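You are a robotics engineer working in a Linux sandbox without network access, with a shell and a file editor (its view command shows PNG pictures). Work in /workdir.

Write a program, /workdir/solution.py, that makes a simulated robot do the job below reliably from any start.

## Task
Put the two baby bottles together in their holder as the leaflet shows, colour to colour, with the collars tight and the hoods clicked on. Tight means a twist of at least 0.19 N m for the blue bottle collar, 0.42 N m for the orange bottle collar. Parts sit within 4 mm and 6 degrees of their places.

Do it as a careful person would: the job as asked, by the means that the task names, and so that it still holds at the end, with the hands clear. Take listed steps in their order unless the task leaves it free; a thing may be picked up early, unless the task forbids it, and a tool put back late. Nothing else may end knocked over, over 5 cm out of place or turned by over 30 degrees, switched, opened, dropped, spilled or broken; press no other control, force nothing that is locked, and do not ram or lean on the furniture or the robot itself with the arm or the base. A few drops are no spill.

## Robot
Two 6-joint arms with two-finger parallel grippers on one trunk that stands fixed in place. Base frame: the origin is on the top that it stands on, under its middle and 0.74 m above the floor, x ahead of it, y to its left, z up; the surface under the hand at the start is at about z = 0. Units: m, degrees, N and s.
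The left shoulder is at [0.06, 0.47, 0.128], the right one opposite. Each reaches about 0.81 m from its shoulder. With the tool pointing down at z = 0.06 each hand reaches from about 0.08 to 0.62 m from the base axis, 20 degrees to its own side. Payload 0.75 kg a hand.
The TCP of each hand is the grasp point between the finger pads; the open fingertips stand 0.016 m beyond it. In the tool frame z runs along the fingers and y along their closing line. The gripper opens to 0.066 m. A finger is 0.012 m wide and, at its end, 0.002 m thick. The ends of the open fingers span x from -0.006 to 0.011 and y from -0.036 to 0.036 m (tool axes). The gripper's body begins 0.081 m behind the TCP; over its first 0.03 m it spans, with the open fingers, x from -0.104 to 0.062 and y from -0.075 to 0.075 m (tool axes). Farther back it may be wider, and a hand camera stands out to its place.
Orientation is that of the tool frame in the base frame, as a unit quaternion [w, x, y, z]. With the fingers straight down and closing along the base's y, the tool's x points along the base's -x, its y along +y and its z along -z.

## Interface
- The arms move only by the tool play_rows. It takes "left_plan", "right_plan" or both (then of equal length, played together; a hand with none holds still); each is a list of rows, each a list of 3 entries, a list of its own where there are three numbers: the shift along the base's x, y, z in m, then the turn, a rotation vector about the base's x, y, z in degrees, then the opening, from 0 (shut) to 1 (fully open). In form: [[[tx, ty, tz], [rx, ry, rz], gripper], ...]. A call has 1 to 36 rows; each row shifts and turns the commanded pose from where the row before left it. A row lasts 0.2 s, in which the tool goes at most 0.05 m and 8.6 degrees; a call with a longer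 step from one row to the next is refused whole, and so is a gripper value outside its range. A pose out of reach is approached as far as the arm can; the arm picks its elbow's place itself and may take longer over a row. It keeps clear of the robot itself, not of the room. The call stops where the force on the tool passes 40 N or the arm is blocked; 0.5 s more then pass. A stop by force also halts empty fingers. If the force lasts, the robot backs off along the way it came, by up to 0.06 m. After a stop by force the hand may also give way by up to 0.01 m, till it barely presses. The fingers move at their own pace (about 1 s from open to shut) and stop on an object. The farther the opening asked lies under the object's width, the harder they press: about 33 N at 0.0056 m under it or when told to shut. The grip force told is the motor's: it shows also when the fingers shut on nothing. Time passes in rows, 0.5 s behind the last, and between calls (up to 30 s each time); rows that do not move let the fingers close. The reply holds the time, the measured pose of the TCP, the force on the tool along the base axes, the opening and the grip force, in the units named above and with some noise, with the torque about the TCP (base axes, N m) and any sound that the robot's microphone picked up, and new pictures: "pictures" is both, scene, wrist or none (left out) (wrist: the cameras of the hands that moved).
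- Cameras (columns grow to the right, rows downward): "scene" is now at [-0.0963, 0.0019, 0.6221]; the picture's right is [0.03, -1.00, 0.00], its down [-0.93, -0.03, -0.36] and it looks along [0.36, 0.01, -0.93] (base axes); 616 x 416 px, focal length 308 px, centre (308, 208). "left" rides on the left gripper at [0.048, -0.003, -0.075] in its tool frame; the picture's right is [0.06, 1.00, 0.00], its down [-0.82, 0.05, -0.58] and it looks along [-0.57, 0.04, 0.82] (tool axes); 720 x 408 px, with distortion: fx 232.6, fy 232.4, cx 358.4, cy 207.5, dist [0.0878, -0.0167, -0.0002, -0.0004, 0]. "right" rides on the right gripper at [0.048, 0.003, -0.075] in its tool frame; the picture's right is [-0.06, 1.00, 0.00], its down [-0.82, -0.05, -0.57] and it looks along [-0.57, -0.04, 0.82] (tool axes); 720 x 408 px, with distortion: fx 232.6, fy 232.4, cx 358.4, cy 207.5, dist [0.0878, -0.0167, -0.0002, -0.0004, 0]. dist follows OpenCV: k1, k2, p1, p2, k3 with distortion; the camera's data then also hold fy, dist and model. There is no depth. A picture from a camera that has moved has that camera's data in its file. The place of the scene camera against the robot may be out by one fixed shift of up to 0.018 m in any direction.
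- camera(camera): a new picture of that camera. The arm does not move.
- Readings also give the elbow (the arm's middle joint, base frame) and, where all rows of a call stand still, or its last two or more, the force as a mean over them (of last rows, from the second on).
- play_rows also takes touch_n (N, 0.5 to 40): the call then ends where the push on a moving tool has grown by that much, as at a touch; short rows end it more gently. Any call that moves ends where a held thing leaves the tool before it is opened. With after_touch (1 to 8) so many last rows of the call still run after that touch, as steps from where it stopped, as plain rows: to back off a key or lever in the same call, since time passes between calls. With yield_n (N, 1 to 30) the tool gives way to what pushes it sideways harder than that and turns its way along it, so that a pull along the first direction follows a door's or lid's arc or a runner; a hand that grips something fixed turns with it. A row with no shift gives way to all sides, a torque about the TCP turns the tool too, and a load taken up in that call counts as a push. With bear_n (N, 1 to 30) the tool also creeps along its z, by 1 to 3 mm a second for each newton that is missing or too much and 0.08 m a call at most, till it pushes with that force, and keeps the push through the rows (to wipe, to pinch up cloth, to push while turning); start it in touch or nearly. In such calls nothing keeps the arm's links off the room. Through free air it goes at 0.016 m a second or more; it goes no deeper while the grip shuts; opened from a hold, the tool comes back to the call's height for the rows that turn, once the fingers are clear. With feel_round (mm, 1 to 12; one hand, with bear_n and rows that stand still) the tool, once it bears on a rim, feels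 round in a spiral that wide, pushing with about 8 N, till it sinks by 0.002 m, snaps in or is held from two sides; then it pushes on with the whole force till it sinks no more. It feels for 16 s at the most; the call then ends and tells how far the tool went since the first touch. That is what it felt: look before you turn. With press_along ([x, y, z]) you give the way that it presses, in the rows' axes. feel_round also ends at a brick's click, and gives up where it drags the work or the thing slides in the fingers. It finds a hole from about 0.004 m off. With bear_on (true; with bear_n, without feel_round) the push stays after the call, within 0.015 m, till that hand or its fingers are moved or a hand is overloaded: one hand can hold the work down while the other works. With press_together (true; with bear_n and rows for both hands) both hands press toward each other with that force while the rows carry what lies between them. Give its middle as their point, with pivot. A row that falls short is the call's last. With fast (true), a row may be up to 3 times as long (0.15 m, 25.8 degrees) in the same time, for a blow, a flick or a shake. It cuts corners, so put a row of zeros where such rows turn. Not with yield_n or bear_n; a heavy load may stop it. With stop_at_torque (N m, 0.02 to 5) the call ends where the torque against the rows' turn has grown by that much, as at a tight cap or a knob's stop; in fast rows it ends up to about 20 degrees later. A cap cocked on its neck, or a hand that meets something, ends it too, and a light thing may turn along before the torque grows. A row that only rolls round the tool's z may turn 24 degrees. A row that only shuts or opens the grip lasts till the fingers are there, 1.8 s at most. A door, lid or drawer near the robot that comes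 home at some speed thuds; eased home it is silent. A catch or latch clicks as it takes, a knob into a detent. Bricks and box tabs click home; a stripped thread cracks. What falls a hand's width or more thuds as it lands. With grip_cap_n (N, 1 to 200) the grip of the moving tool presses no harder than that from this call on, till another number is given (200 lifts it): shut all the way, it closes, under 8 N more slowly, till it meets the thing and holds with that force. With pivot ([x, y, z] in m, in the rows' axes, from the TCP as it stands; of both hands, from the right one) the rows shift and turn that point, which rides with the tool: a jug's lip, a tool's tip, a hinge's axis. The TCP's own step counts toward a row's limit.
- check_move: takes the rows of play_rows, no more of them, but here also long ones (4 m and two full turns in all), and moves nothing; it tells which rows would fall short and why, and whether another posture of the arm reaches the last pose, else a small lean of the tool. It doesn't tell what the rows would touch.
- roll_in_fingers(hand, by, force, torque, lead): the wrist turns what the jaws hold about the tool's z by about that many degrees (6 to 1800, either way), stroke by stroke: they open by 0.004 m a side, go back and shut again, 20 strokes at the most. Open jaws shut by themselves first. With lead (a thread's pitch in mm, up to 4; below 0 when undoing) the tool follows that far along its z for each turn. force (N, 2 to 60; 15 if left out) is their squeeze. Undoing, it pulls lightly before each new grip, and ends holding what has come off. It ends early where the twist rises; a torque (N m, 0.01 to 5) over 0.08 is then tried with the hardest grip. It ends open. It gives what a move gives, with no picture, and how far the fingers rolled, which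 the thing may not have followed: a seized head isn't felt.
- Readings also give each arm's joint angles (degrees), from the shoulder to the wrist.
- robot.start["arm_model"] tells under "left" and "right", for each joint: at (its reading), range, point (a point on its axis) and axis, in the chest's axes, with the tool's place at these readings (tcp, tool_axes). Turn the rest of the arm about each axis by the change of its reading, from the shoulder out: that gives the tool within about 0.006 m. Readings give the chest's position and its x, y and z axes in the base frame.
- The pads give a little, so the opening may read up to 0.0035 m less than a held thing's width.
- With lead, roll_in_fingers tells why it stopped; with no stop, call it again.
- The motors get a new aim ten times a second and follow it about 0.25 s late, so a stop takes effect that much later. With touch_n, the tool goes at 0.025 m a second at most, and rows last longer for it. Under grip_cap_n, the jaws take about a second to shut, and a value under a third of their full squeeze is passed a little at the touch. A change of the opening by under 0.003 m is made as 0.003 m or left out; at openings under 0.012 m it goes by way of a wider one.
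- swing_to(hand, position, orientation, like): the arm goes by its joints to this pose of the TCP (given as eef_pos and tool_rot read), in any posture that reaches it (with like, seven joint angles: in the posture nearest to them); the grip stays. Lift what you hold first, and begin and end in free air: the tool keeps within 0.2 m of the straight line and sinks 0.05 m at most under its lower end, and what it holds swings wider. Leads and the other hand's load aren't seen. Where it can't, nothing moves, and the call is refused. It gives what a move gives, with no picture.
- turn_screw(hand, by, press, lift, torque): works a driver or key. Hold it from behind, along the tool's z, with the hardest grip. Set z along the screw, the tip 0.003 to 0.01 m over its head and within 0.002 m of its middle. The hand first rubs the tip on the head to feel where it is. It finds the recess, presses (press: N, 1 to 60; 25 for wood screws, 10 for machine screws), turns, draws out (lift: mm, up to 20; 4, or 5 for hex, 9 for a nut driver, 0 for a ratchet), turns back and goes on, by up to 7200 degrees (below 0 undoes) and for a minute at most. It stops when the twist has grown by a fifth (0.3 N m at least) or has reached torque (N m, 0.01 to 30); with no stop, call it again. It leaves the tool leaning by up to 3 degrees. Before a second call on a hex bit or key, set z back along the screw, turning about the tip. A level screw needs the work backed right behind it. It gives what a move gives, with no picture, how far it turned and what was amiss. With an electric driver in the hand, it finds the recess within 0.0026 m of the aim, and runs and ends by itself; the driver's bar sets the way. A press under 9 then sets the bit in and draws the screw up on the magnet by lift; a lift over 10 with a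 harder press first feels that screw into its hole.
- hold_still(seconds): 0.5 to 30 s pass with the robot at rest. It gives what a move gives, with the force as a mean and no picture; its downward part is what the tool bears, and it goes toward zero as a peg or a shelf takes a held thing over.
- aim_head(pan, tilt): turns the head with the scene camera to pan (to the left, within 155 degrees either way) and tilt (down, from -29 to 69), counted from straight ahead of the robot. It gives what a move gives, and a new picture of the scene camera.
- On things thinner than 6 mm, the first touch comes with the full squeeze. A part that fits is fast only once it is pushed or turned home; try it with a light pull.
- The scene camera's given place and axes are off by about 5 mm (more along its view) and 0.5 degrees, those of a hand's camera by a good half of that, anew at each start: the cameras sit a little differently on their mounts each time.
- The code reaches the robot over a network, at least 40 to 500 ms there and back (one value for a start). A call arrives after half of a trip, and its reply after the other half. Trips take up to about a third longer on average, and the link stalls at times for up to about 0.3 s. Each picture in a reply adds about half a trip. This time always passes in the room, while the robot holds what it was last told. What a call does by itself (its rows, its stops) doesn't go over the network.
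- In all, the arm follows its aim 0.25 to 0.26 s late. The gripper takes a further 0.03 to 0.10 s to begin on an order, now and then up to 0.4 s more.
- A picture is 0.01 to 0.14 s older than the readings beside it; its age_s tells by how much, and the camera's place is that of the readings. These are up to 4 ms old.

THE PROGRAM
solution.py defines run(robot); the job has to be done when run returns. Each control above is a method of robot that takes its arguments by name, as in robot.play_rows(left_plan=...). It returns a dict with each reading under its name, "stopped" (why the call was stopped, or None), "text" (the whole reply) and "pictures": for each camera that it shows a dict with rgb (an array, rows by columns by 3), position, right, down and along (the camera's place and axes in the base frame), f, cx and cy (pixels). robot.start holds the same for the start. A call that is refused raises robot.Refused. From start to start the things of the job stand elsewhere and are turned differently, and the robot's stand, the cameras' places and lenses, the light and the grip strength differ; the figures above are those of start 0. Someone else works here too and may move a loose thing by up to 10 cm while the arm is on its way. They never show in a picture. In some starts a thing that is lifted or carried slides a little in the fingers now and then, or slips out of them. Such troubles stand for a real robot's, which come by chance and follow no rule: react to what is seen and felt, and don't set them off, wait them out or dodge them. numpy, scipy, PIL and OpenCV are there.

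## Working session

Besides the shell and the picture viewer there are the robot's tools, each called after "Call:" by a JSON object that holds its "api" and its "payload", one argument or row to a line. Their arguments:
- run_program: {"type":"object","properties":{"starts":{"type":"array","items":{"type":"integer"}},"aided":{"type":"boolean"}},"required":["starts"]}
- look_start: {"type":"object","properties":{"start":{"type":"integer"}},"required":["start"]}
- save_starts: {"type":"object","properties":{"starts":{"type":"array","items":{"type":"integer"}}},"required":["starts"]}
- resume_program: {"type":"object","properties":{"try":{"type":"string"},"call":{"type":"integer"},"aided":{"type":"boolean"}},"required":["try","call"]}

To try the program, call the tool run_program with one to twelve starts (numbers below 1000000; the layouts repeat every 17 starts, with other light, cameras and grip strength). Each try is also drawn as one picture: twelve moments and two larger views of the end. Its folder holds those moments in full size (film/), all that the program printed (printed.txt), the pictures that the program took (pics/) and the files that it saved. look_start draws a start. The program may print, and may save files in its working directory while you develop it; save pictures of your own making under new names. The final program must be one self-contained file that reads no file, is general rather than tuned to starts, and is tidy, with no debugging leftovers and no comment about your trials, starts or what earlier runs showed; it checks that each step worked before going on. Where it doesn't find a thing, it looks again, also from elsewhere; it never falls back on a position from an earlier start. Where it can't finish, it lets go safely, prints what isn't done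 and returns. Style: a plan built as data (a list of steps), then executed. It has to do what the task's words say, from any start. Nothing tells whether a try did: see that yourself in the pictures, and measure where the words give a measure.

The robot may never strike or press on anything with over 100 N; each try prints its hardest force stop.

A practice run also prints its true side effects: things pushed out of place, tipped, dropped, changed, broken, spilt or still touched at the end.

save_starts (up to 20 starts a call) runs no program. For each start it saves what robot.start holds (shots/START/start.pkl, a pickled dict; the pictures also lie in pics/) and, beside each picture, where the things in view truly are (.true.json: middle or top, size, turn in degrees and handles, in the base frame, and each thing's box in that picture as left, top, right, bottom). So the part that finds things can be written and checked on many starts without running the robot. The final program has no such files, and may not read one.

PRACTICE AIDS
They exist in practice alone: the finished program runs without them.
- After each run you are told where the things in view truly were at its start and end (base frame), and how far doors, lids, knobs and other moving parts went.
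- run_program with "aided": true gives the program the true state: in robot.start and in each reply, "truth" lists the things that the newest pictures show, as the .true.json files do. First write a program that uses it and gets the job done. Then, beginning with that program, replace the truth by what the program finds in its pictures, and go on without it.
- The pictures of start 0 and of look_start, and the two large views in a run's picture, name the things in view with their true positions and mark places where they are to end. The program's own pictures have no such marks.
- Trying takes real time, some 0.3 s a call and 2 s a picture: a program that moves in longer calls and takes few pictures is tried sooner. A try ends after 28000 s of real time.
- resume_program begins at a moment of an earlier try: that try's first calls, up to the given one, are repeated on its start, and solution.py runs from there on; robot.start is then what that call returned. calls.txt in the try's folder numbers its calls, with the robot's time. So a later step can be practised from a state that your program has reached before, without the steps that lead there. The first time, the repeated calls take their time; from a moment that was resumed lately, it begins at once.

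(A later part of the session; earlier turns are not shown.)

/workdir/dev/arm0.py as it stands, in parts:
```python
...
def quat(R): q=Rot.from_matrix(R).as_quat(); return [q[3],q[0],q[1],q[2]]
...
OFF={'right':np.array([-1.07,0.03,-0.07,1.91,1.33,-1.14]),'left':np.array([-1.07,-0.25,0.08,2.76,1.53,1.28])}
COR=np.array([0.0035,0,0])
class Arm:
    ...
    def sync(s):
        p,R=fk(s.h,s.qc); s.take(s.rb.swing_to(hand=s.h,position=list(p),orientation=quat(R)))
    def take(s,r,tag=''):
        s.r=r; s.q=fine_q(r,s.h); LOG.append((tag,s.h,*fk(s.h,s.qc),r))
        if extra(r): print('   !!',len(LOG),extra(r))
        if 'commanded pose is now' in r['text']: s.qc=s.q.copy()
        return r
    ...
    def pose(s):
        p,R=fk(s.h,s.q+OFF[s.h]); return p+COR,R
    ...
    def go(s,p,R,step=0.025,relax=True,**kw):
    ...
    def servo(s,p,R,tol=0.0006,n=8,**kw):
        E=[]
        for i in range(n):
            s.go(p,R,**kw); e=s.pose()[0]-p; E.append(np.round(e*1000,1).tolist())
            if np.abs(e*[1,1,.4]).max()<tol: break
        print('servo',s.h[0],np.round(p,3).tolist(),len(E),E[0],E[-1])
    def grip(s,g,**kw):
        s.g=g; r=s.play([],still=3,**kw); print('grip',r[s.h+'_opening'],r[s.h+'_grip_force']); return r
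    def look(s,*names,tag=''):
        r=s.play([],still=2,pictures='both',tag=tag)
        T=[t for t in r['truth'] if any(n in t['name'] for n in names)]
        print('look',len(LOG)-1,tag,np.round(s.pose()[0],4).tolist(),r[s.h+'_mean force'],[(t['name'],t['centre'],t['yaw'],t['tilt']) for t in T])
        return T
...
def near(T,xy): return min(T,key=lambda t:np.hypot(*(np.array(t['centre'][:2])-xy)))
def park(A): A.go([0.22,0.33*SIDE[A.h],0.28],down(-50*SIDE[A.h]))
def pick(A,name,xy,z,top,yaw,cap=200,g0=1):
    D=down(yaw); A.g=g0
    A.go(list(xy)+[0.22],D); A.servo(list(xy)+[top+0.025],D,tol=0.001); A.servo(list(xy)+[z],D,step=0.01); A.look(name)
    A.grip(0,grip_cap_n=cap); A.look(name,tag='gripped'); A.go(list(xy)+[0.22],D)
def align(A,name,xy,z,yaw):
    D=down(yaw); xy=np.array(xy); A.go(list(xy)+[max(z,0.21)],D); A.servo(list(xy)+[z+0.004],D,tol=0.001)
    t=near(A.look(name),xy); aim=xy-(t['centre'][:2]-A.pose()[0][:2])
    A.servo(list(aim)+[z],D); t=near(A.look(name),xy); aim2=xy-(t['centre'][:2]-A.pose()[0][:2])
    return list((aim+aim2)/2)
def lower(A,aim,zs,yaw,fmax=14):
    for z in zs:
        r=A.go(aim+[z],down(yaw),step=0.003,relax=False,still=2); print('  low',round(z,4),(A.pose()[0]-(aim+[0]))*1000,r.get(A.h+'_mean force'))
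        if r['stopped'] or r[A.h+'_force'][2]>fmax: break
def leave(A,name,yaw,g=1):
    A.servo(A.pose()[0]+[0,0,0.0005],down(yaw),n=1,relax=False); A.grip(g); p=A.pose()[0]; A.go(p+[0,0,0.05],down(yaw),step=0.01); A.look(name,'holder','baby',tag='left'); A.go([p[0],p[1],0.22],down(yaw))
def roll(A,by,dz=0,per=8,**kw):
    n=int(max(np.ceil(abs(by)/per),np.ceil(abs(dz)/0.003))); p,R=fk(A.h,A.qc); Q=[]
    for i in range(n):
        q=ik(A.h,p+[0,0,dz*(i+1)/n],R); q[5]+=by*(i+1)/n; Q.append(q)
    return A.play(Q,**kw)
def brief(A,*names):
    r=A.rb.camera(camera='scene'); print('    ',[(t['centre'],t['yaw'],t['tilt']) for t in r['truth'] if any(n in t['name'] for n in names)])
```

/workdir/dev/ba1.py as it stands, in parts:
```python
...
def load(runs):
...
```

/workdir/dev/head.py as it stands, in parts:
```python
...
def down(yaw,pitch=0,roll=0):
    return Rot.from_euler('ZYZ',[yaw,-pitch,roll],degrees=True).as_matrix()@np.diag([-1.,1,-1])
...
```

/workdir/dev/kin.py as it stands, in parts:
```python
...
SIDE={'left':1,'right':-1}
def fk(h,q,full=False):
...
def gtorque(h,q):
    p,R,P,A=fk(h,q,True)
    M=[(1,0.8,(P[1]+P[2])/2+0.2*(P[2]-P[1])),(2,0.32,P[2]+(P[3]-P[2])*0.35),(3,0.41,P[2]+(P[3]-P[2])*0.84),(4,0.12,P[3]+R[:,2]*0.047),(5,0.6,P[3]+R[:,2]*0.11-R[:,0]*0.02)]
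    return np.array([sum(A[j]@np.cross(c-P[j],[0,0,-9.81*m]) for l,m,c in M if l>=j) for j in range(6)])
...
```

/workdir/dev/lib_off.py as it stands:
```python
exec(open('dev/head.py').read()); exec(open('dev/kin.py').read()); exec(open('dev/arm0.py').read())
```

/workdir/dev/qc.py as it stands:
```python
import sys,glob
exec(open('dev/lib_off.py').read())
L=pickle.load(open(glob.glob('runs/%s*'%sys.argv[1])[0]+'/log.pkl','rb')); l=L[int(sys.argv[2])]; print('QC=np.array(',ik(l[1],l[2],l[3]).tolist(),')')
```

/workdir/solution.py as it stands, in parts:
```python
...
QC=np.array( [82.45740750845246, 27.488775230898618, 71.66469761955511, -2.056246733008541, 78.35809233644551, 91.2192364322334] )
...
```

Call:
{"api": "resume_program", "payload": {
  "try": "013_start0",
  "call": 262,
  "aided": true
}}

```text
start 0: the program ran to its end; ended at 536 s after 59 calls; force stops 0; side effects: bb blue collar is still touched; picture: runs/014_start0/film.png
truly, at the start (base frame, m): bottle holder middle [0.133, -0.049, 0.015], turned -91.0 degrees; blue baby bottle middle [0.117, 0.133, 0.058], turned 179.0 degrees; bottle teat middle [0.097, 0.241, 0.021], turned 99.0 degrees; orange baby bottle middle [0.24, -0.238, 0.058], turned 61.0 degrees; bottle teat middle [0.014, -0.147, 0.021], turned 0.0 degrees; orange handle ring middle [0.157, -0.336, 0.025], turned -180.0 degrees; blue bottle collar middle [0.245, -0.15, 0.009], turned -111.0 degrees; blue bottle hood middle [0.247, 0.182, 0.022], turned 15.0 degrees; orange bottle collar middle [0.151, 0.319, 0.009], turned -113.0 degrees; orange bottle hood middle [-0.003, -0.253, 0.022], turned 128.0 degrees; leaflet middle [0.405, -0.119, 0.133], turned -88.0 degrees; mug middle [0.48,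 0.47, 0.048], turned -50.0 degrees
truly, at the end (base frame, m): bottle holder middle [0.133, -0.046, 0.015], turned -92.0 degrees; blue baby bottle middle [0.134, 0.014, 0.063], turned -129.0 degrees; bottle teat middle [0.135, 0.014, 0.136], turned 158.0 degrees; orange baby bottle middle [0.131, -0.106, 0.063], turned 61.0 degrees; bottle teat middle [0.131, -0.105, 0.137], turned 69.0 degrees; orange handle ring middle [0.131, -0.106, 0.084], turned -92.0 degrees; blue bottle collar middle [0.135, 0.014, 0.118], turned 21.0 degrees; blue bottle hood middle [0.247, 0.182, 0.022], turned 15.0 degrees; orange bottle collar middle [0.151, 0.319, 0.009], turned -113.0 degrees; orange bottle hood middle [-0.003, -0.253, 0.022], turned 128.0 degrees; leaflet middle [0.405, -0.119, 0.133], turned -88.0 degrees; mug middle [0.48, 0.47, 0.048], turned -50.0 degrees
, 1), ([0.133, 0.015, 0.119], -160.0, 1)]
24 0.29 [-0.25, -9.08, 9.23] [ 0.12  0.47  0.85  0.13 -0.51  1.77] [139.35  15.16 130.11]     [([0.134, 0.014, 0.064], 37.0, 1), ([0.134, 0.015, 0.119], -172.0, 1)]
24 0.19 [-0.2, -6.49, 10.8] [ 0.11  0.45  0.85  0.18 -0.53  1.29] [139.49  15.11 129.98]     [([0.134, 0.014, 0.064], 25.0, 1), ([0.135, 0.015, 0.119], 176.0, 1)]
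24 0.29 [1.94, 8.47, 17.62] [ 0.11  0.5   0.76  0.14 -0.54  2.2 ] [139.23  14.74 129.98]     [([0.134, 0.014, 0.064], 14.0, 1), ([0.135, 0.015, 0.119], 165.0, 1)]
30 0.17 [-1.25, -9.79, 15.24] [ 0.11  0.84  1.16  0.13 -0.86  1.83] [139.09  14.15 129.74]     [([0.134, 0.014, 0.063], 2.0, 1), ([0.135, 0.015, 0.119], 152.0, 1)]
30 0.23 [0.93, 3.16, 20.5] [-0.03  0.85  1.09  0.17 -0.8   1.99] [138.04  14.29 129.59]     [([0.134, 0.014, 0.063], -9.0, 1), ([0.135, 0.015, 0.119], 141.0, 1)]
30 0.2 [-0.15, 1.57, 19.75] [ 0.    0.89  1.04 -0.03 -0.71  1.97] [137.68  14.43 129.64]     [([0.134, 0.015, 0.063], -22.0, 1), ([0.135, 0.015, 0.119], 129.0, 1)]
35 0.32 [0.25, 1.1, 23.42] [-0.13  1.27  1.23  0.06 -0.83  2.2 ] [136.83  14.   129.47]     [([0.134, 0.015, 0.063], -33.0, 0), ([0.135, 0.015, 0.118], 117.0, 0)]
35 0.25 [0.6, 7.4, 25.1] [-0.09  1.32  1.15 -0.12 -0.58  2.2 ] [136.53  14.57 129.5 ]     [([0.135, 0.015, 0.063], -45.0, 0), ([0.135, 0.015, 0.118], 105.0, 0)]
35 0.27 [0.69, 5.6, 24.66] [-0.16  1.3   1.2  -0.1  -0.63  2.39] [136.07  14.7  129.6 ]     [([0.135, 0.015, 0.063], -57.0, 0), ([0.135, 0.015, 0.118], 93.0, 0)]
40 0.23 [-0.89, -4.77, 22.37] [-0.24  1.63  1.48 -0.2  -0.63  1.89] [135.08  15.03 129.44]     [([0.135, 0.015, 0.063], -69.0, 0), ([0.135, 0.015, 0.118], 81.0, 0)]
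40 0.22 [-1.17, -7.86, 21.64] [-0.27  1.59  1.53 -0.24 -0.65  2.02] [134.67  15.23 129.31]     [([0.134, 0.015, 0.063], -81.0, 0), ([0.134, 0.015, 0.118], 69.0, 0)]
40 0.25 [-1.3, -10.47, 20.51] [-0.33  1.58  1.58 -0.36 -0.66  1.96] [133.79  15.49 129.44]     [([0.134, 0.014, 0.063], -93.0, 0), ([0.134, 0.015, 0.118], 57.0, 0)]
45 0.31 [-0.83, -2.39, 27.23] [-0.32  2.08  1.53 -0.3  -0.35  2.5 ] [134.07  15.39 129.02]     [([0.134, 0.014, 0.063], -105.0, 0), ([0.134, 0.014, 0.118], 46.0, 0)]
45 0.28 [-0.06, -0.03, 27.31] [-0.34  2.08  1.54 -0.38 -0.26  2.64] [133.67  15.77 129.01]     [([0.134, 0.014, 0.063], -116.0, 0), ([0.134, 0.014, 0.118], 34.0, 0)]
45 0.34 [0.66, 8.58, 30.29] [-0.35  2.07  1.53 -0.25 -0.02  2.47] [134.14  16.49 128.82]     [([0.134, 0.014, 0.063], -129.0, 0), ([0.135, 0.014, 0.118], 22.0, 0)]
```

```bash
cd /workdir && head -16 runs/014_start0/printed.txt | cut -c1-250
```

```text
[82.44 26.91 70.51 -2.22 79.59 90.59] [82.46 27.49 71.66 -2.06 78.36 91.22]
grip 0.0655 0.1
servo r [0.138, 0.016, 0.13] 5 [1.1, 1.7, 0.6] [0.6, 0.3, -0.4]
grip 0.0486 33.3
10 0.07 [-1.29, -9.43, 0.23] [-0.16 -0.16 -0.26  0.18 -0.    0.81] [137.1   15.28 130.9 ]     [([0.134, 0.012, 0.064], 102.0, 2), ([0.133, 0.011, 0.119], -100.0, 2)]
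10 0.06 [-1.22, -10.83, 0.03] [-0.17 -0.18 -0.24  0.2  -0.06  0.73] [137.08  15.16 130.92]     [([0.134, 0.012, 0.064], 90.0, 2), ([0.132, 0.012, 0.119], -112.0, 2)]
10 0.08 [-1.5, -12.16, -0.1] [-0.16 -0.31 -0.06  0.17 -0.15  0.73] [137.18  15.57 130.74]     [([0.134, 0.012, 0.064], 78.0, 2), ([0.132, 0.013, 0.119], -124.0, 2)]
17 0.06 [0.46, 1.05, 8.31] [-0.14  0.11  0.35  0.26 -0.26  0.9 ] [137.68  15.56 130.43]     [([0.133, 0.012, 0.064], 66.0, 1), ([0.132, 0.013, 0.119], -136.0, 1)]
17 0.14 [-0.54, -7.06, 4.52] [ 0.05  0.06  0.43  0.19 -0.33  1.29] [138.98  15.46 130.48]     [([0.134, 0.013, 0.064], 54.0, 1), ([0.134, 0.014, 0.119], -148.0, 1)]
17 0.14 [0.43, -1.3, 8.64] [-0.03  0.04  0.43  0.25 -0.28  1.2 ] [138.58  15.69 130.32]     [([0.133, 0.014, 0.064], 42.0, 1), ([0.133, 0.015, 0.119], -160.0, 1)]
24 0.29 [-0.25, -9.08, 9.23] [ 0.12  0.47  0.85  0.13 -0.51  1.77] [139.35  15.16 130.11]     [([0.134, 0.014, 0.064], 37.0, 1), ([0.134, 0.015, 0.119], -172.0, 1)]
24 0.19 [-0.2, -6.49, 10.8] [ 0.11  0.45  0.85  0.18 -0.53  1.29] [139.49  15.11 129.98]     [([0.134, 0.014, 0.064], 25.0, 1), ([0.135, 0.015, 0.119], 176.0, 1)]
24 0.29 [1.94, 8.47, 17.62] [ 0.11  0.5   0.76  0.14 -0.54  2.2 ] [139.23  14.74 129.98]     [([0.134, 0.014, 0.064], 14.0, 1), ([0.135, 0.015, 0.119], 165.0, 1)]
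30 0.17 [-1.25, -9.79, 15.24] [ 0.11  0.84  1.16  0.13 -0.86  1.83] [139.09  14.15 129.74]     [([0.134, 0.014, 0.063], 2.0, 1), ([0.135, 0.015, 0.119], 152.0, 1)]
30 0.23 [0.93, 3.16, 20.5] [-0.03  0.85  1.09  0.17 -0.8   1.99] [138.04  14.29 129.59]     [([0.134, 0.014, 0.063], -9.0, 1), ([0.135, 0.015, 0.119], 141.0, 1)]
30 0.2 [-0.15, 1.57, 19.75] [ 0.    0.89  1.04 -0.03 -0.71  1.97] [137.68  14.43 129.64]     [([0.134, 0.015, 0.063], -22.0, 1), ([0.135, 0.015, 0.119], 129.0, 1)]
```

```bash
cd /workdir
python3 dev/qc.py 013 -1 > dev/exp11.py && cat >> dev/exp11.py <<'EOF'
ik0=ik
def ik(h,p,R):
    q=ik0(h,p,R)
    if abs(q[3])>90: q[3]-=180*np.sign(q[3]); q[4]*=-1; q[5]-=180*np.sign(q[5])
    return q
def main(rb,L,R):
    A=R; n='blue bottle collar'; A.qc=QC
    p=[0.138,0.016,0.1305]
    A.servo(p,A.pose()[1],n=1); A.grip(1); a=(A.q[5]+150)/2; roll(A,-a); roll(A,-a); A.servo(p,A.pose()[1])
    L.sync(); D=down(-82,75); c=np.array([0.136,0.015,0.066]); u=D[:,2]*[1,1,0]
    L.go([0.11,0.16,0.25],down(-82,30))
    q=ik('left',c-0.07*u+[0,0,0.05]-COR,D)-OFF['left']; print(q); L.qc=q; pp,RR=fk('left',q)
    L.take(rb.swing_to(hand='left',position=list(pp),orientation=quat(RR),like=[q[0],q[1],0,*q[2:]])); print(L.q)
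    L.servo(c-0.07*u,D); L.look('blue baby'); L.servo(c,D,step=0.01); L.look('blue baby'); L.grip(0); L.look('blue baby',n); A.grip(0); A.look(n)
    for k in range(24):
        r=roll(A,5,per=2.5,still=2); print(r['right_ft_torque'][2],r['left_ft_torque'][2],round((A.qc-A.q)[5],2),round(A.q[5],1),end=''); brief(A,n,'blue baby')
        if r['stopped']: break
    L.look('blue baby')
EOF
cat dev/head.py dev/kin.py dev/arm0.py dev/exp11.py > solution.py
```

```text
(no output)
```

Call:
{"api": "resume_program", "payload": {
  "try": "013_start0",
  "call": 262,
  "aided": true
}}

```text
start 0: the program ran to its end; ended at 549 s after 71 calls; force stops 0; side effects: bb blue bottle is still touched; bb blue collar is still touched; picture: runs/015_start0/film.png
truly, at the start (base frame, m): bottle holder middle [0.133, -0.049, 0.015], turned -91.0 degrees; blue baby bottle middle [0.117, 0.133, 0.058], turned 179.0 degrees; bottle teat middle [0.097, 0.241, 0.021], turned 99.0 degrees; orange baby bottle middle [0.24, -0.238, 0.058], turned 61.0 degrees; bottle teat middle [0.014, -0.147, 0.021], turned 0.0 degrees; orange handle ring middle [0.157, -0.336, 0.025], turned -180.0 degrees; blue bottle collar middle [0.245, -0.15, 0.009], turned -111.0 degrees; blue bottle hood middle [0.247, 0.182, 0.022], turned 15.0 degrees; orange bottle collar middle [0.151, 0.319, 0.009], turned -113.0 degrees; orange bottle hood middle [-0.003, -0.253, 0.022], turned 128.0 degrees; leaflet middle [0.405, -0.119, 0.133], turned -88.0 degrees; mug middle [0.48, 0.47, 0.048], turned -50.0 degrees
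truly, at the end (base frame, m): bottle holder middle [0.131, -0.034, 0.015], turned -91.0 degrees; blue baby bottle middle [0.133, 0.021, 0.066], turned 3.0 degrees; bottle teat middle [0.134, 0.013, 0.139], turned -70.0 degrees; orange baby bottle middle [0.13, -0.093, 0.064], turned 62.0 degrees; bottle teat middle [0.13, -0.093, 0.137], turned 70.0 degrees; orange handle ring middle [0.13, -0.093, 0.085], turned -90.0 degrees; blue bottle collar middle [0.134, 0.015, 0.121], turned 154.0 degrees; blue bottle hood middle [0.247, 0.182, 0.022], turned 15.0 degrees; orange bottle collar middle [0.151, 0.319, 0.009], turned -113.0 degrees; orange bottle hood middle [-0.003, -0.253, 0.022], turned 128.0 degrees; leaflet middle [0.405, -0.119, 0.133], turned -88.0 degrees
2, -5.37, -0.09] [('blue bottle collar', [0.138, 0.014, 0.119], -89.0, 1)]
0.31 -0.24 2.17 -146.4     [([0.137, 0.015, 0.064], 110.0, 1), ([0.137, 0.015, 0.119], -92.0, 1)]
0.36 -0.26 2.22 -141.5     [([0.136, 0.015, 0.064], 106.0, 1), ([0.137, 0.015, 0.119], -97.0, 1)]
0.14 -0.22 1.37 -135.6     [([0.136, 0.016, 0.064], 100.0, 1), ([0.137, 0.016, 0.119], -103.0, 1)]
0.21 -0.35 1.93 -131.2     [([0.135, 0.017, 0.064], 95.0, 1), ([0.136, 0.016, 0.119], -107.0, 1)]
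0.41 -0.34 2.66 -126.9     [([0.135, 0.017, 0.064], 91.0, 1), ([0.136, 0.016, 0.12], -111.0, 1)]
0.43 -0.34 2.86 -122.1     [([0.134, 0.018, 0.064], 88.0, 2), ([0.135, 0.016, 0.12], -116.0, 2)]
0.39 -0.27 2.57 -116.8     [([0.134, 0.018, 0.065], 86.0, 2), ([0.135, 0.017, 0.12], -121.0, 2)]
0.24 -0.34 2.01 -111.3     [([0.133, 0.02, 0.066], 81.0, 2), ([0.134, 0.018, 0.121], -127.0, 2)]
0.38 -0.41 2.65 -106.9     [([0.133, 0.021, 0.066], 77.0, 3), ([0.133, 0.019, 0.121], -131.0, 3)]
0.3 -0.4 2.23 -101.5     [([0.133, 0.019, 0.066], 73.0, 2), ([0.134, 0.017, 0.121], -137.0, 2)]
0.35 -0.41 2.53 -96.8     [([0.134, 0.02, 0.066], 69.0, 2), ([0.134, 0.017, 0.121], -141.0, 2)]
0.28 -0.31 2.06 -91.3     [([0.133, 0.02, 0.066], 63.0, 3), ([0.134, 0.018, 0.121], -147.0, 3)]
0.25 -0.32 2.02 -86.3     [([0.134, 0.021, 0.066], 58.0, 3), ([0.134, 0.018, 0.121], -152.0, 3)]
0.2 -0.33 1.46 -80.7     [([0.133, 0.021, 0.066], 53.0, 3), ([0.134, 0.018, 0.121], -157.0, 3)]
0.37 -0.29 2.55 -76.8     [([0.133, 0.02, 0.066], 49.0, 3), ([0.134, 0.017, 0.122], -161.0, 3)]
0.23 -0.21 1.7 -70.9     [([0.133, 0.021, 0.066], 43.0, 4), ([0.134, 0.017, 0.122], -167.0, 4)]
0.25 -0.27 2.1 -66.3     [([0.134, 0.021, 0.066], 38.0, 4), ([0.135, 0.017, 0.121], -172.0, 4)]
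0.33 -0.18 2.63 -61.9     [([0.133, 0.021, 0.066], 34.0, 4), ([0.135, 0.017, 0.121], -176.0, 4)]
0.29 -0.2 2.43 -56.7     [([0.134, 0.021, 0.066], 28.0, 5), ([0.135, 0.017, 0.121], 179.0, 5)]
0.21 -0.11 1.79 -51.0     [([0.133, 0.022, 0.066], 23.0, 5), ([0.135, 0.017, 0.121], 173.0, 5)]
0.29 -0.18 2.16 -46.4     [([0.133, 0.021, 0.066], 18.0, 6), ([0.135, 0.016, 0.121], 169.0, 6)]
0.27 -0.21 2.35 -41.6     [([0.133, 0.021, 0.066], 13.0, 6), ([0.135, 0.016, 0.121], 164.0, 6)]
0.38 -0.23 2.76 -37.0     [([0.133, 0.022, 0.066], 9.0, 7), ([0.134, 0.015, 0.121], 159.0, 7)]
0.28 -0.22 2.06 -31.3     [([0.133, 0.021, 0.066], 3.0, 7), ([0.134, 0.015, 0.121], 154.0, 7)]
look 46  [0.1322, 0.013, 0.0684] [-0.4, -2.24, 2.11] [('blue baby bottle', [0.133, 0.021, 0.066], 3.0, 7)]
```

```bash
cd /workdir && head -18 runs/015_start0/printed.txt | cut -c1-250
```

```text
servo r [0.138, 0.016, 0.13] 1 [0.3, -0.9, 2.0] [0.3, -0.9, 2.0]
grip 0.0655 0.1
servo r [0.138, 0.016, 0.13] 4 [0.8, 2.4, 3.5] [0.5, 0.6, -0.2]
[ 80.65  -0.94 151.76  -6.03 -47.21   0.38]
[ 80.63  -0.79 151.69  -6.22 -46.93   0.32]
servo l [0.127, 0.082, 0.066] 1 [-0.4, -0.3, 1.2] [-0.4, -0.3, 1.2]
look 12  [0.1264, 0.0818, 0.0671] [-1.13, -0.41, 6.03] [('blue baby bottle', [0.135, 0.014, 0.064], 113.0, 0)]
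servo l [0.136, 0.015, 0.066] 4 [-0.5, 1.6, -3.0] [-0.1, -0.3, -0.4]
look 17  [0.1359, 0.0148, 0.0656] [0.85, -4.07, -2.46] [('blue baby bottle', [0.135, 0.014, 0.064], 113.0, 0)]
grip 0.0526 9.0
look 19  [0.1352, 0.0148, 0.0661] [0.59, -0.38, -0.33] [('blue baby bottle', [0.137, 0.014, 0.064], 113.0, 1), ('blue bottle collar', [0.138, 0.014, 0.119], -89.0, 1)]
grip 0.049 32.4
look 21  [0.1392, 0.0147, 0.131] [-0.92, -5.37, -0.09] [('blue bottle collar', [0.138, 0.014, 0.119], -89.0, 1)]
0.31 -0.24 2.17 -146.4     [([0.137, 0.015, 0.064], 110.0, 1), ([0.137, 0.015, 0.119], -92.0, 1)]
0.36 -0.26 2.22 -141.5     [([0.136, 0.015, 0.064], 106.0, 1), ([0.137, 0.015, 0.119], -97.0, 1)]
0.14 -0.22 1.37 -135.6     [([0.136, 0.016, 0.064], 100.0, 1), ([0.137, 0.016, 0.119], -103.0, 1)]
0.21 -0.35 1.93 -131.2     [([0.135, 0.017, 0.064], 95.0, 1), ([0.136, 0.016, 0.119], -107.0, 1)]
0.41 -0.34 2.66 -126.9     [([0.135, 0.017, 0.064], 91.0, 1), ([0.136, 0.016, 0.12], -111.0, 1)]
```

View /workdir/runs/015_start0/film.png

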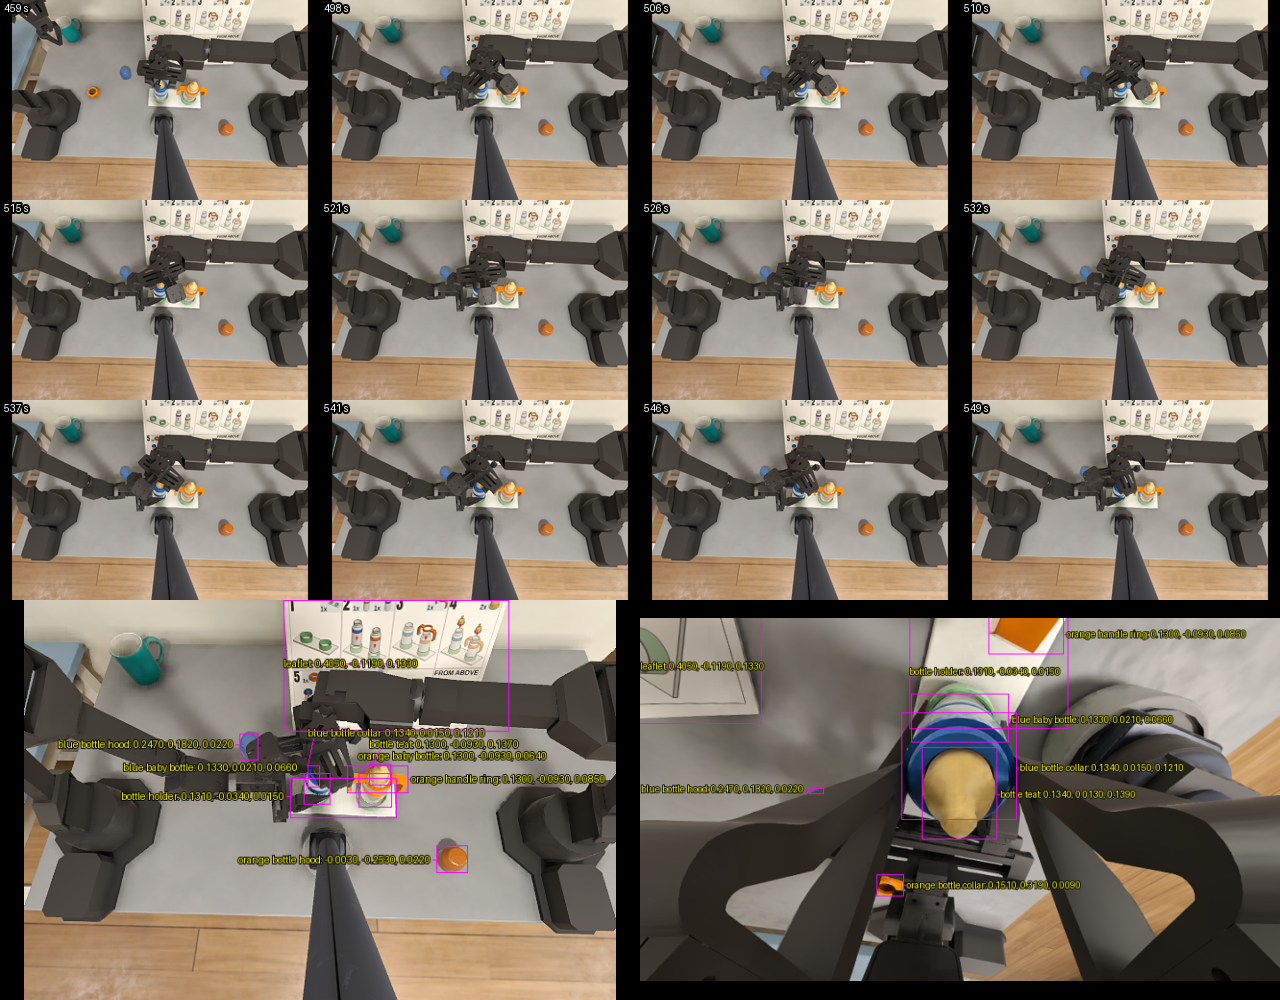

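```bash
cd /workdir && sed -i "s/L.grip(0); L.look/L.grip(0,grip_cap_n=200); L.look/; s/for k in range(24):/for k in range(22):/; s/roll(A,5,per=2.5,still=2)/roll(A,2,per=1,still=2)/" dev/exp11.py && cat dev/head.py dev/kin.py dev/arm0.py dev/exp11.py > solution.py
```

```text
(no output)
```

Call:
{"api": "resume_program", "payload": {
  "try": "013_start0",
  "call": 262,
  "aided": true
}}

```text
start 0: the program ran to its end; ended at 544 s after 67 calls; force stops 0; side effects: bb blue bottle is still touched; bb blue collar is still touched; picture: runs/016_start0/film.png
truly, at the start (base frame, m): bottle holder middle [0.133, -0.049, 0.015], turned -91.0 degrees; blue baby bottle middle [0.117, 0.133, 0.058], turned 179.0 degrees; bottle teat middle [0.097, 0.241, 0.021], turned 99.0 degrees; orange baby bottle middle [0.24, -0.238, 0.058], turned 61.0 degrees; bottle teat middle [0.014, -0.147, 0.021], turned 0.0 degrees; orange handle ring middle [0.157, -0.336, 0.025], turned -180.0 degrees; blue bottle collar middle [0.245, -0.15, 0.009], turned -111.0 degrees; blue bottle hood middle [0.247, 0.182, 0.022], turned 15.0 degrees; orange bottle collar middle [0.151, 0.319, 0.009], turned -113.0 degrees; orange bottle hood middle [-0.003, -0.253, 0.022], turned 128.0 degrees; leaflet middle [0.405, -0.119, 0.133], turned -88.0 degrees; mug middle [0.48, 0.47, 0.048], turned -50.0 degrees
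truly, at the end (base frame, m): bottle holder middle [0.131, -0.037, 0.015], turned -91.0 degrees; blue baby bottle middle [0.131, 0.022, 0.066], turned 83.0 degrees; bottle teat middle [0.131, 0.018, 0.139], turned 10.0 degrees; orange baby bottle middle [0.13, -0.097, 0.064], turned 62.0 degrees; bottle teat middle [0.13, -0.096, 0.137], turned 70.0 degrees; orange handle ring middle [0.13, -0.097, 0.085], turned -90.0 degrees; blue bottle collar middle [0.131, 0.019, 0.121], turned -127.0 degrees; blue bottle hood middle [0.247, 0.182, 0.022], turned 15.0 degrees; orange bottle hood middle [-0.003, -0.253, 0.022], turned 128.0 degrees; leaflet middle [0.405, -0.119, 0.133], turned -88.0 degrees
5] [('blue baby bottle', [0.137, 0.014, 0.064], 113.0, 0), ('blue bottle collar', [0.137, 0.014, 0.119], -89.0, 0)]
grip 0.049 31.9
look 21  [0.1392, 0.0148, 0.131] [-0.62, -5.43, 0.23] [('blue bottle collar', [0.138, 0.014, 0.119], -89.0, 0)]
0.25 -0.09 2.14 -149.4     [([0.137, 0.014, 0.064], 113.0, 0), ([0.137, 0.014, 0.119], -89.0, 0)]
0.37 -0.27 2.95 -148.2     [([0.137, 0.014, 0.064], 113.0, 0), ([0.137, 0.014, 0.119], -90.0, 0)]
0.4 -0.22 2.63 -145.9     [([0.137, 0.014, 0.064], 113.0, 0), ([0.137, 0.014, 0.119], -92.0, 0)]
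0.39 -0.31 2.74 -144.0     [([0.136, 0.014, 0.064], 113.0, 0), ([0.136, 0.014, 0.119], -94.0, 0)]
0.42 -0.29 2.84 -142.1     [([0.136, 0.014, 0.064], 113.0, 0), ([0.136, 0.014, 0.119], -96.0, 0)]
0.56 -0.39 4.01 -141.2     [([0.136, 0.014, 0.064], 113.0, 0), ([0.136, 0.014, 0.119], -97.0, 0)]
0.66 -0.43 4.6 -139.8     [([0.136, 0.014, 0.064], 111.0, 0), ([0.136, 0.014, 0.119], -98.0, 0)]
0.6 -0.46 4.27 -137.5     [([0.136, 0.015, 0.064], 109.0, 0), ([0.136, 0.015, 0.119], -101.0, 1)]
0.64 -0.47 4.34 -135.6     [([0.135, 0.015, 0.064], 107.0, 0), ([0.135, 0.014, 0.119], -103.0, 1)]
0.77 -0.54 5.06 -134.3     [([0.135, 0.015, 0.064], 106.0, 0), ([0.135, 0.014, 0.119], -104.0, 1)]
0.79 -0.53 5.25 -132.5     [([0.135, 0.015, 0.064], 104.0, 1), ([0.135, 0.014, 0.119], -106.0, 1)]
0.37 -0.38 2.56 -127.8     [([0.134, 0.016, 0.064], 100.0, 1), ([0.135, 0.016, 0.12], -110.0, 1)]
0.41 -0.39 2.72 -126.0     [([0.134, 0.017, 0.065], 98.0, 1), ([0.135, 0.016, 0.12], -112.0, 1)]
0.48 -0.41 3.1 -124.3     [([0.134, 0.018, 0.065], 96.0, 1), ([0.134, 0.016, 0.12], -114.0, 1)]
0.55 -0.47 3.86 -123.1     [([0.133, 0.018, 0.065], 95.0, 1), ([0.134, 0.017, 0.12], -115.0, 1)]
0.79 -0.67 5.28 -122.5     [([0.133, 0.018, 0.065], 95.0, 1), ([0.133, 0.017, 0.12], -115.0, 1)]
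0.94 -0.72 5.96 -121.2     [([0.133, 0.018, 0.065], 93.0, 1), ([0.133, 0.017, 0.12], -117.0, 1)]
0.7 -0.64 4.54 -117.8     [([0.132, 0.02, 0.065], 90.0, 2), ([0.132, 0.018, 0.12], -120.0, 2)]
0.63 -0.53 3.95 -115.2     [([0.132, 0.02, 0.065], 88.0, 2), ([0.132, 0.018, 0.121], -122.0, 2)]
0.71 -0.63 4.44 -113.7     [([0.132, 0.021, 0.066], 86.0, 2), ([0.132, 0.019, 0.121], -124.0, 2)]
0.66 -0.58 4.24 -111.5     [([0.132, 0.021, 0.066], 84.0, 2), ([0.131, 0.019, 0.121], -126.0, 2)]
0.75 -0.73 4.83 -110.1     [([0.131, 0.022, 0.066], 83.0, 2), ([0.131, 0.019, 0.121], -127.0, 2)]
look 44  [0.1303, 0.0117, 0.069] [1.14, -4.94, -3.22] [('blue baby bottle', [0.131, 0.022, 0.066], 83.0, 3)]
```

```bash
cd /workdir
cat > dev/tab.py <<'EOF'
import json,glob,numpy as np,sys
sys.path.insert(0,'dev')
from kin import *
def truth(s):
    T={}
    for f in sorted(glob.glob(f'shots/{s}/**/*.true.json',recursive=True)):
        d=json.load(open(f)); d=d if isinstance(d,list) else d.get('things',d)
        for t in d: T[(t['name'],tuple(t['centre']))]=t
    return list(T.values())
def pitch(h,xy,z):
    d=np.hypot(xy[0]-0.06,xy[1]-0.47*SIDE[h])
    for p in range(0,91,5):
        a=np.radians(p)
        if np.hypot(d-0.2*np.sin(a),z+0.2*np.cos(a)-0.128)<0.59: return p
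    return 99
if __name__=='__main__':
  for s in range(17):
    T=truth(s); H=[t for t in T if 'holder' in t['name']][0]; a=np.radians(H['yaw']); u=np.array([np.cos(a),np.sin(a)]); u*=np.sign(u[1])
    S={'blue':np.array(H['centre'][:2])+0.06*u,'orange':np.array(H['centre'][:2])-0.06*u}
    o=[]
    for t in T:
        n=t['name']; k=n.split()[-1]
        if k in('holder','leaflet','mug'): continue
        for c in ([n.split()[0]] if k!='teat' else ['blue','orange']):
            P={h:max(pitch(h,t['centre'],0.15 if k=='bottle' else 0.09),pitch(h,S[c],0.14 if k in('bottle','ring') else 0.19)) for h in SIDE}; h=min(P,key=P.get)
            o.append(f'{c[0]}{k[:3]}:{h[0]}{P[h]}')
    print(s,H['centre'][:2],' '.join(o),'tight',pitch('left',S['orange'],0.18))
EOF
python3 dev/tab.py
```

```text
0 [0.133, -0.049] bbot:l0 btea:l0 otea:l15 obot:r0 btea:r0 otea:r0 orin:r0 bcol:r0 bhoo:l0 ocol:l15 ohoo:r0 tight 15
1 [0.188, -0.098] bbot:l0 btea:l0 otea:l35 obot:r0 btea:r0 otea:r0 orin:r0 bcol:r0 bhoo:l0 ocol:r25 ohoo:r0 tight 30
2 [0.158, 0.047] bbot:l0 btea:l0 otea:l0 obot:r0 btea:r15 otea:r0 orin:r0 bcol:r15 bhoo:l0 ocol:l0 ohoo:r0 tight 0
3 [0.175, -0.029] bbot:l0 btea:l0 otea:l15 obot:r0 btea:l0 otea:l15 orin:r0 bcol:r0 bhoo:l0 ocol:l15 ohoo:r0 tight 15
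4 [0.185, 0.138] bbot:l5 btea:l0 otea:l0 obot:r5 btea:l0 otea:l0 orin:r5 bcol:l40 bhoo:l0 ocol:l0 ohoo:l10 tight 0
5 [0.174, -0.012] bbot:l0 btea:l0 otea:r0 obot:l5 btea:r5 otea:r0 orin:r0 bcol:r5 bhoo:l0 ocol:l10 ohoo:r0 tight 10
6 [0.193, 0.08] bbot:l0 btea:l0 otea:l0 obot:r0 btea:l25 otea:r0 orin:r0 bcol:r30 bhoo:l0 ocol:l0 ohoo:r0 tight 0
7 [0.164, 0.094] bbot:l0 btea:l0 otea:l0 obot:r0 btea:l25 otea:r0 orin:l0 bcol:l30 bhoo:l0 ocol:l0 ohoo:r0 tight 0
8 [0.244, 0.06] bbot:l0 btea:l0 otea:l0 obot:r0 btea:l0 otea:l0 orin:r0 bcol:r25 bhoo:l0 ocol:l0 ohoo:r0 tight 0
9 [0.286, 0.189] bbot:l0 btea:l0 otea:l0 obot:l10 btea:l35 otea:r30 orin:r25 bcol:l15 bhoo:l0 ocol:l0 ohoo:r30 tight 0
10 [0.207, 0.062] bbot:l0 btea:l0 otea:l0 obot:r0 btea:l15 otea:r0 orin:r0 bcol:r20 bhoo:l0 ocol:l0 ohoo:r0 tight 0
11 [0.178, 0.141] bbot:l0 btea:l0 otea:l0 obot:l0 btea:l0 otea:l0 orin:r5 bcol:r40 bhoo:l0 ocol:l0 ohoo:r15 tight 0
12 [0.243, 0.025] bbot:l0 btea:l0 otea:l5 obot:r0 btea:r15 otea:r0 orin:r0 bcol:r15 bhoo:l0 ocol:l5 ohoo:r0 tight 5
13 [0.188, 0.126] bbot:l0 btea:l0 otea:l0 obot:r0 btea:l0 otea:l0 orin:r0 bcol:l30 bhoo:l0 ocol:l0 ohoo:r10 tight 0
14 [0.172, -0.001] bbot:l0 btea:l0 otea:l5 obot:r0 btea:r5 otea:r0 orin:r0 bcol:r5 bhoo:l0 ocol:l5 ohoo:r0 tight 5
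15 [0.203, -0.032] bbot:l0 btea:l0 otea:l15 obot:r0 btea:r0 otea:r0 orin:r0 bcol:l0 bhoo:l0 ocol:l15 ohoo:r0 tight 15
16 [0.25, 0.058] bbot:l0 btea:l0 otea:l0 obot:r0 btea:r25 otea:r0 orin:r0 bcol:r25 bhoo:l0 ocol:l0 ohoo:r0 tight 0
```

```bash
cd /workdir && cat > dev/qc.py <<'EOF'
import sys,glob
exec(open('dev/lib_off.py').read())
L=pickle.load(open(glob.glob('runs/%s*'%sys.argv[1])[0]+'/log.pkl','rb'))
print('QC=',{l[1]:ik(l[1],l[2],l[3]).tolist() for l in L})
EOF
cat >> dev/kin.py <<'EOF'
ik0=ik
def ik(h,p,R):
    q=ik0(h,p,R)
    if q is not None and abs(q[3])>90: q[3]-=180*np.sign(q[3]); q[4]*=-1; q[5]-=180*np.sign(q[5])
    return q
EOF
python3 dev/qc.py 016 > dev/exp12.py; tail -1 runs/016_start0/calls.txt; cat >> dev/exp12.py <<'EOF'
down0=down
def down(yaw,pitch=0): return down0(*yaw) if isinstance(yaw,tuple) else down0(yaw,pitch)
def push(A,p,F,q6):
    q=ik(A.h,np.array(p)-COR,down(0))-OFF[A.h]; q[5]=q6
    pp,R,P,Ax=fk(A.h,q,True); tau=np.cross(Ax,pp-P)@[0,0,-F]
    return q+np.array([0,.15,.15,0,0,0])*(tau*1.5-gtorque(A.h,q))
def main(rb,L,R):
    for A in(L,R): A.qc=np.array(QC[A.h])
    roll(R,-4); R.grip(1); L.grip(1); R.go(R.pose()[0]+[0,0,0.08],R.pose()[1]); R.go([0.15,-0.05,0.23],down(80)); park(R)
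    p,D=L.pose(); L.go(p+[0,0.07,0],D); L.go(p+[0,0.07,0.08],D)
    q=ik('left',np.array([0.11,0.16,0.25]),down(-82,30)); L.qc=q; pp,RR=fk('left',q)
    L.take(rb.swing_to(hand='left',position=list(pp),orientation=quat(RR),like=[q[0],q[1],0,*q[2:]]))
    A=L; n='blue bottle hood'
    pick(A,n,[0.247,0.182],0.022,0.044,-57,cap=200)
    xy=A.look('blue bottle collar')[0]['centre'][:2]
    aim=align(A,n,xy,0.19,-80); A.servo(aim+[0.16],down(-80)); A.look(n)
    for z in np.arange(0.154,0.118,-0.003):
        r=A.go(aim+[z],down(-80),step=0.003,relax=False,still=2); print('  low',round(z,4),(A.pose()[0]-(aim+[0]))*1000,r.get(A.h+'_mean force'),end=''); brief(A,n,'blue bottle collar')
        if r['stopped'] or r[A.h+'_force'][2]>30 or 'click' in r['text']: break
    print(r['text']); print([k for k in r])
    leave(A,n,-80)
    n='orange bottle collar'; pick(A,n,[0.151,0.319],0.021,0.017,(-59,15))
    xy=near(A.look('teat'),[0.13,-0.1])['centre'][:2]; Y=(-83,15)
    A.go([0.2,0.1,0.22],down(Y))
    aim=align(A,n,xy,0.187,Y); A.servo(aim+[0.16],down(Y)); A.look(n); lower(A,aim,[0.15,0.145,0.141,0.138,0.135],Y); A.look(n); leave(A,n,Y); A.go([0.2,0.1,0.24],down(Y)); park(A); A.look(n,'ring')
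EOF
cat dev/head.py dev/kin.py dev/arm0.py dev/exp12.py > solution.py
```

```text
329 543.5 s play_rows
```

Call:
{"api": "resume_program", "payload": {
  "try": "016_start0",
  "call": 329,
  "aided": true
}}

```text
start 0: the program ran to its end; ended at 751 s after 120 calls; force stops 0; side effects: none; picture: runs/017_start0/film.png
truly, at the start (base frame, m): bottle holder middle [0.133, -0.049, 0.015], turned -91.0 degrees; blue baby bottle middle [0.117, 0.133, 0.058], turned 179.0 degrees; bottle teat middle [0.097, 0.241, 0.021], turned 99.0 degrees; orange baby bottle middle [0.24, -0.238, 0.058], turned 61.0 degrees; bottle teat middle [0.014, -0.147, 0.021], turned 0.0 degrees; orange handle ring middle [0.157, -0.336, 0.025], turned -180.0 degrees; blue bottle collar middle [0.245, -0.15, 0.009], turned -111.0 degrees; blue bottle hood middle [0.247, 0.182, 0.022], turned 15.0 degrees; orange bottle collar middle [0.151, 0.319, 0.009], turned -113.0 degrees; orange bottle hood middle [-0.003, -0.253, 0.022], turned 128.0 degrees; leaflet middle [0.405, -0.119, 0.133], turned -88.0 degrees; mug middle [0.48, 0.47, 0.048], turned -50.0 degrees
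truly, at the end (base frame, m): bottle holder middle [0.131, -0.038, 0.015], turned -91.0 degrees; blue baby bottle middle [0.132, 0.022, 0.064], turned 76.0 degrees; orange baby bottle middle [0.131, -0.098, 0.064], turned 63.0 degrees; bottle teat middle [0.131, -0.098, 0.137], turned 67.0 degrees; orange handle ring middle [0.13, -0.098, 0.085], turned -96.0 degrees; blue bottle collar middle [0.132, 0.022, 0.119], turned -133.0 degrees; blue bottle hood middle [0.132, 0.022, 0.143], turned -4.0 degrees; orange bottle collar middle [0.131, -0.098, 0.126], turned -139.0 degrees; orange bottle hood middle [-0.003, -0.253, 0.022], turned 128.0 degrees; leaflet middle [0.405, -0.119, 0.133], turned -88.0 degrees; mug middle [0.48, 0.47, 0.048], turned -50.0 degrees
ow', "left joints allow a turn about the tool's z of", 'chest position', 'chest axes', 'head pan, tilt', 'truth', 'pictures']
servo l [0.132, 0.018, 0.141] 1 [-0.1, -1.3, 0.2] [-0.1, -1.3, 0.2]
grip 0.0655 0.1
look 50 left [0.1294, 0.0149, 0.1889] [2.21, -16.62, 3.87] [('bottle holder', [0.131, -0.038, 0.015], -91.0, 0), ('blue baby bottle', [0.132, 0.022, 0.064], 76.0, 0), ('orange baby bottle', [0.13, -0.097, 0.064], 62.0, 0), ('blue bottle hood', [0.132, 0.022, 0.143], -4.0, 0)]
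servo l [0.151, 0.319, 0.042] 1 [0.5, -0.8, 1.5] [0.5, -0.8, 1.5]
   !! 55 ["left hand out of reach, approached as far as the arm can: row 3 (row 3: the arm would meet the robot's body; short by 0.008 m and 0.0 degrees)"]
servo l [0.151, 0.319, 0.021] 8 [0.5, 0.3, 9.5] [-1.1, 0.9, 9.0]
look 62  [0.1499, 0.3197, 0.0302] [2.05, -1.05, -6.95] [('orange bottle collar', [0.151, 0.319, 0.009], -113.0, 0)]
grip 0.0428 32.9
look 64 gripped [0.1501, 0.3194, 0.0306] [2.24, -4.02, 0.13] [('orange bottle collar', [0.153, 0.32, 0.009], -114.0, 0)]
look 66  [0.1545, 0.313, 0.2338] [1.38, -4.01, 3.82] [('bottle teat', [0.131, 0.022, 0.137], 3.0, 0), ('bottle teat', [0.13, -0.097, 0.137], 70.0, 0)]
servo l [0.13, -0.097, 0.191] 8 [1.4, -5.7, 11.5] [0.2, -5.8, 16.8]
look 77  [0.1302, -0.1028, 0.2079] [-1.13, 9.73, -4.52] [('orange bottle collar', [0.13, -0.104, 0.184], -138.0, 2)]
servo l [0.13, -0.096, 0.187] 8 [4.3, -6.2, 14.1] [0.1, -5.0, 15.6]
look 86  [0.1303, -0.1009, 0.2028] [-1.22, 13.77, -6.8] [('orange bottle collar', [0.13, -0.102, 0.179], -138.0, 2)]
servo l [0.13, -0.096, 0.16] 8 [0.7, -3.9, 18.1] [0.2, 1.0, 0.4]
look 95  [0.1304, -0.095, 0.1604] [-1.64, 14.29, -4.29] [('orange bottle collar', [0.13, -0.096, 0.135], -139.0, 2)]
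  low 0.15 [  0.48  -0.45 151.71] [1.84, -22.25, 4.04]
  low 0.145 [  0.03  -2.48 151.09] [1.09, -5.9, 17.08]
look 98  [0.1303, -0.0984, 0.1511] [1.04, -5.81, 17.21] [('orange bottle collar', [0.131, -0.1, 0.126], -138.0, 0)]
servo l [0.13, -0.098, 0.152] 1 [1.0, -5.6, 10.4] [1.0, -5.6, 10.4]
grip 0.0659 0.1
look 102 left [0.1324, -0.1112, 0.2216] [1.4, -12.52, 5.83] [('bottle holder', [0.131, -0.038, 0.015], -91.0, 0), ('blue baby bottle', [0.132, 0.022, 0.064], 76.0, 0), ('orange baby bottle', [0.131, -0.098, 0.064], 63.0, 0), ('orange bottle collar', [0.131, -0.098, 0.126], -139.0, 0)]
look 106  [0.2173, 0.329, 0.282] [-4.59, 3.23, -4.77] [('orange handle ring', [0.13, -0.098, 0.085], -96.0, 0), ('orange bottle collar', [0.131, -0.098, 0.126], -139.0, 0)]
```

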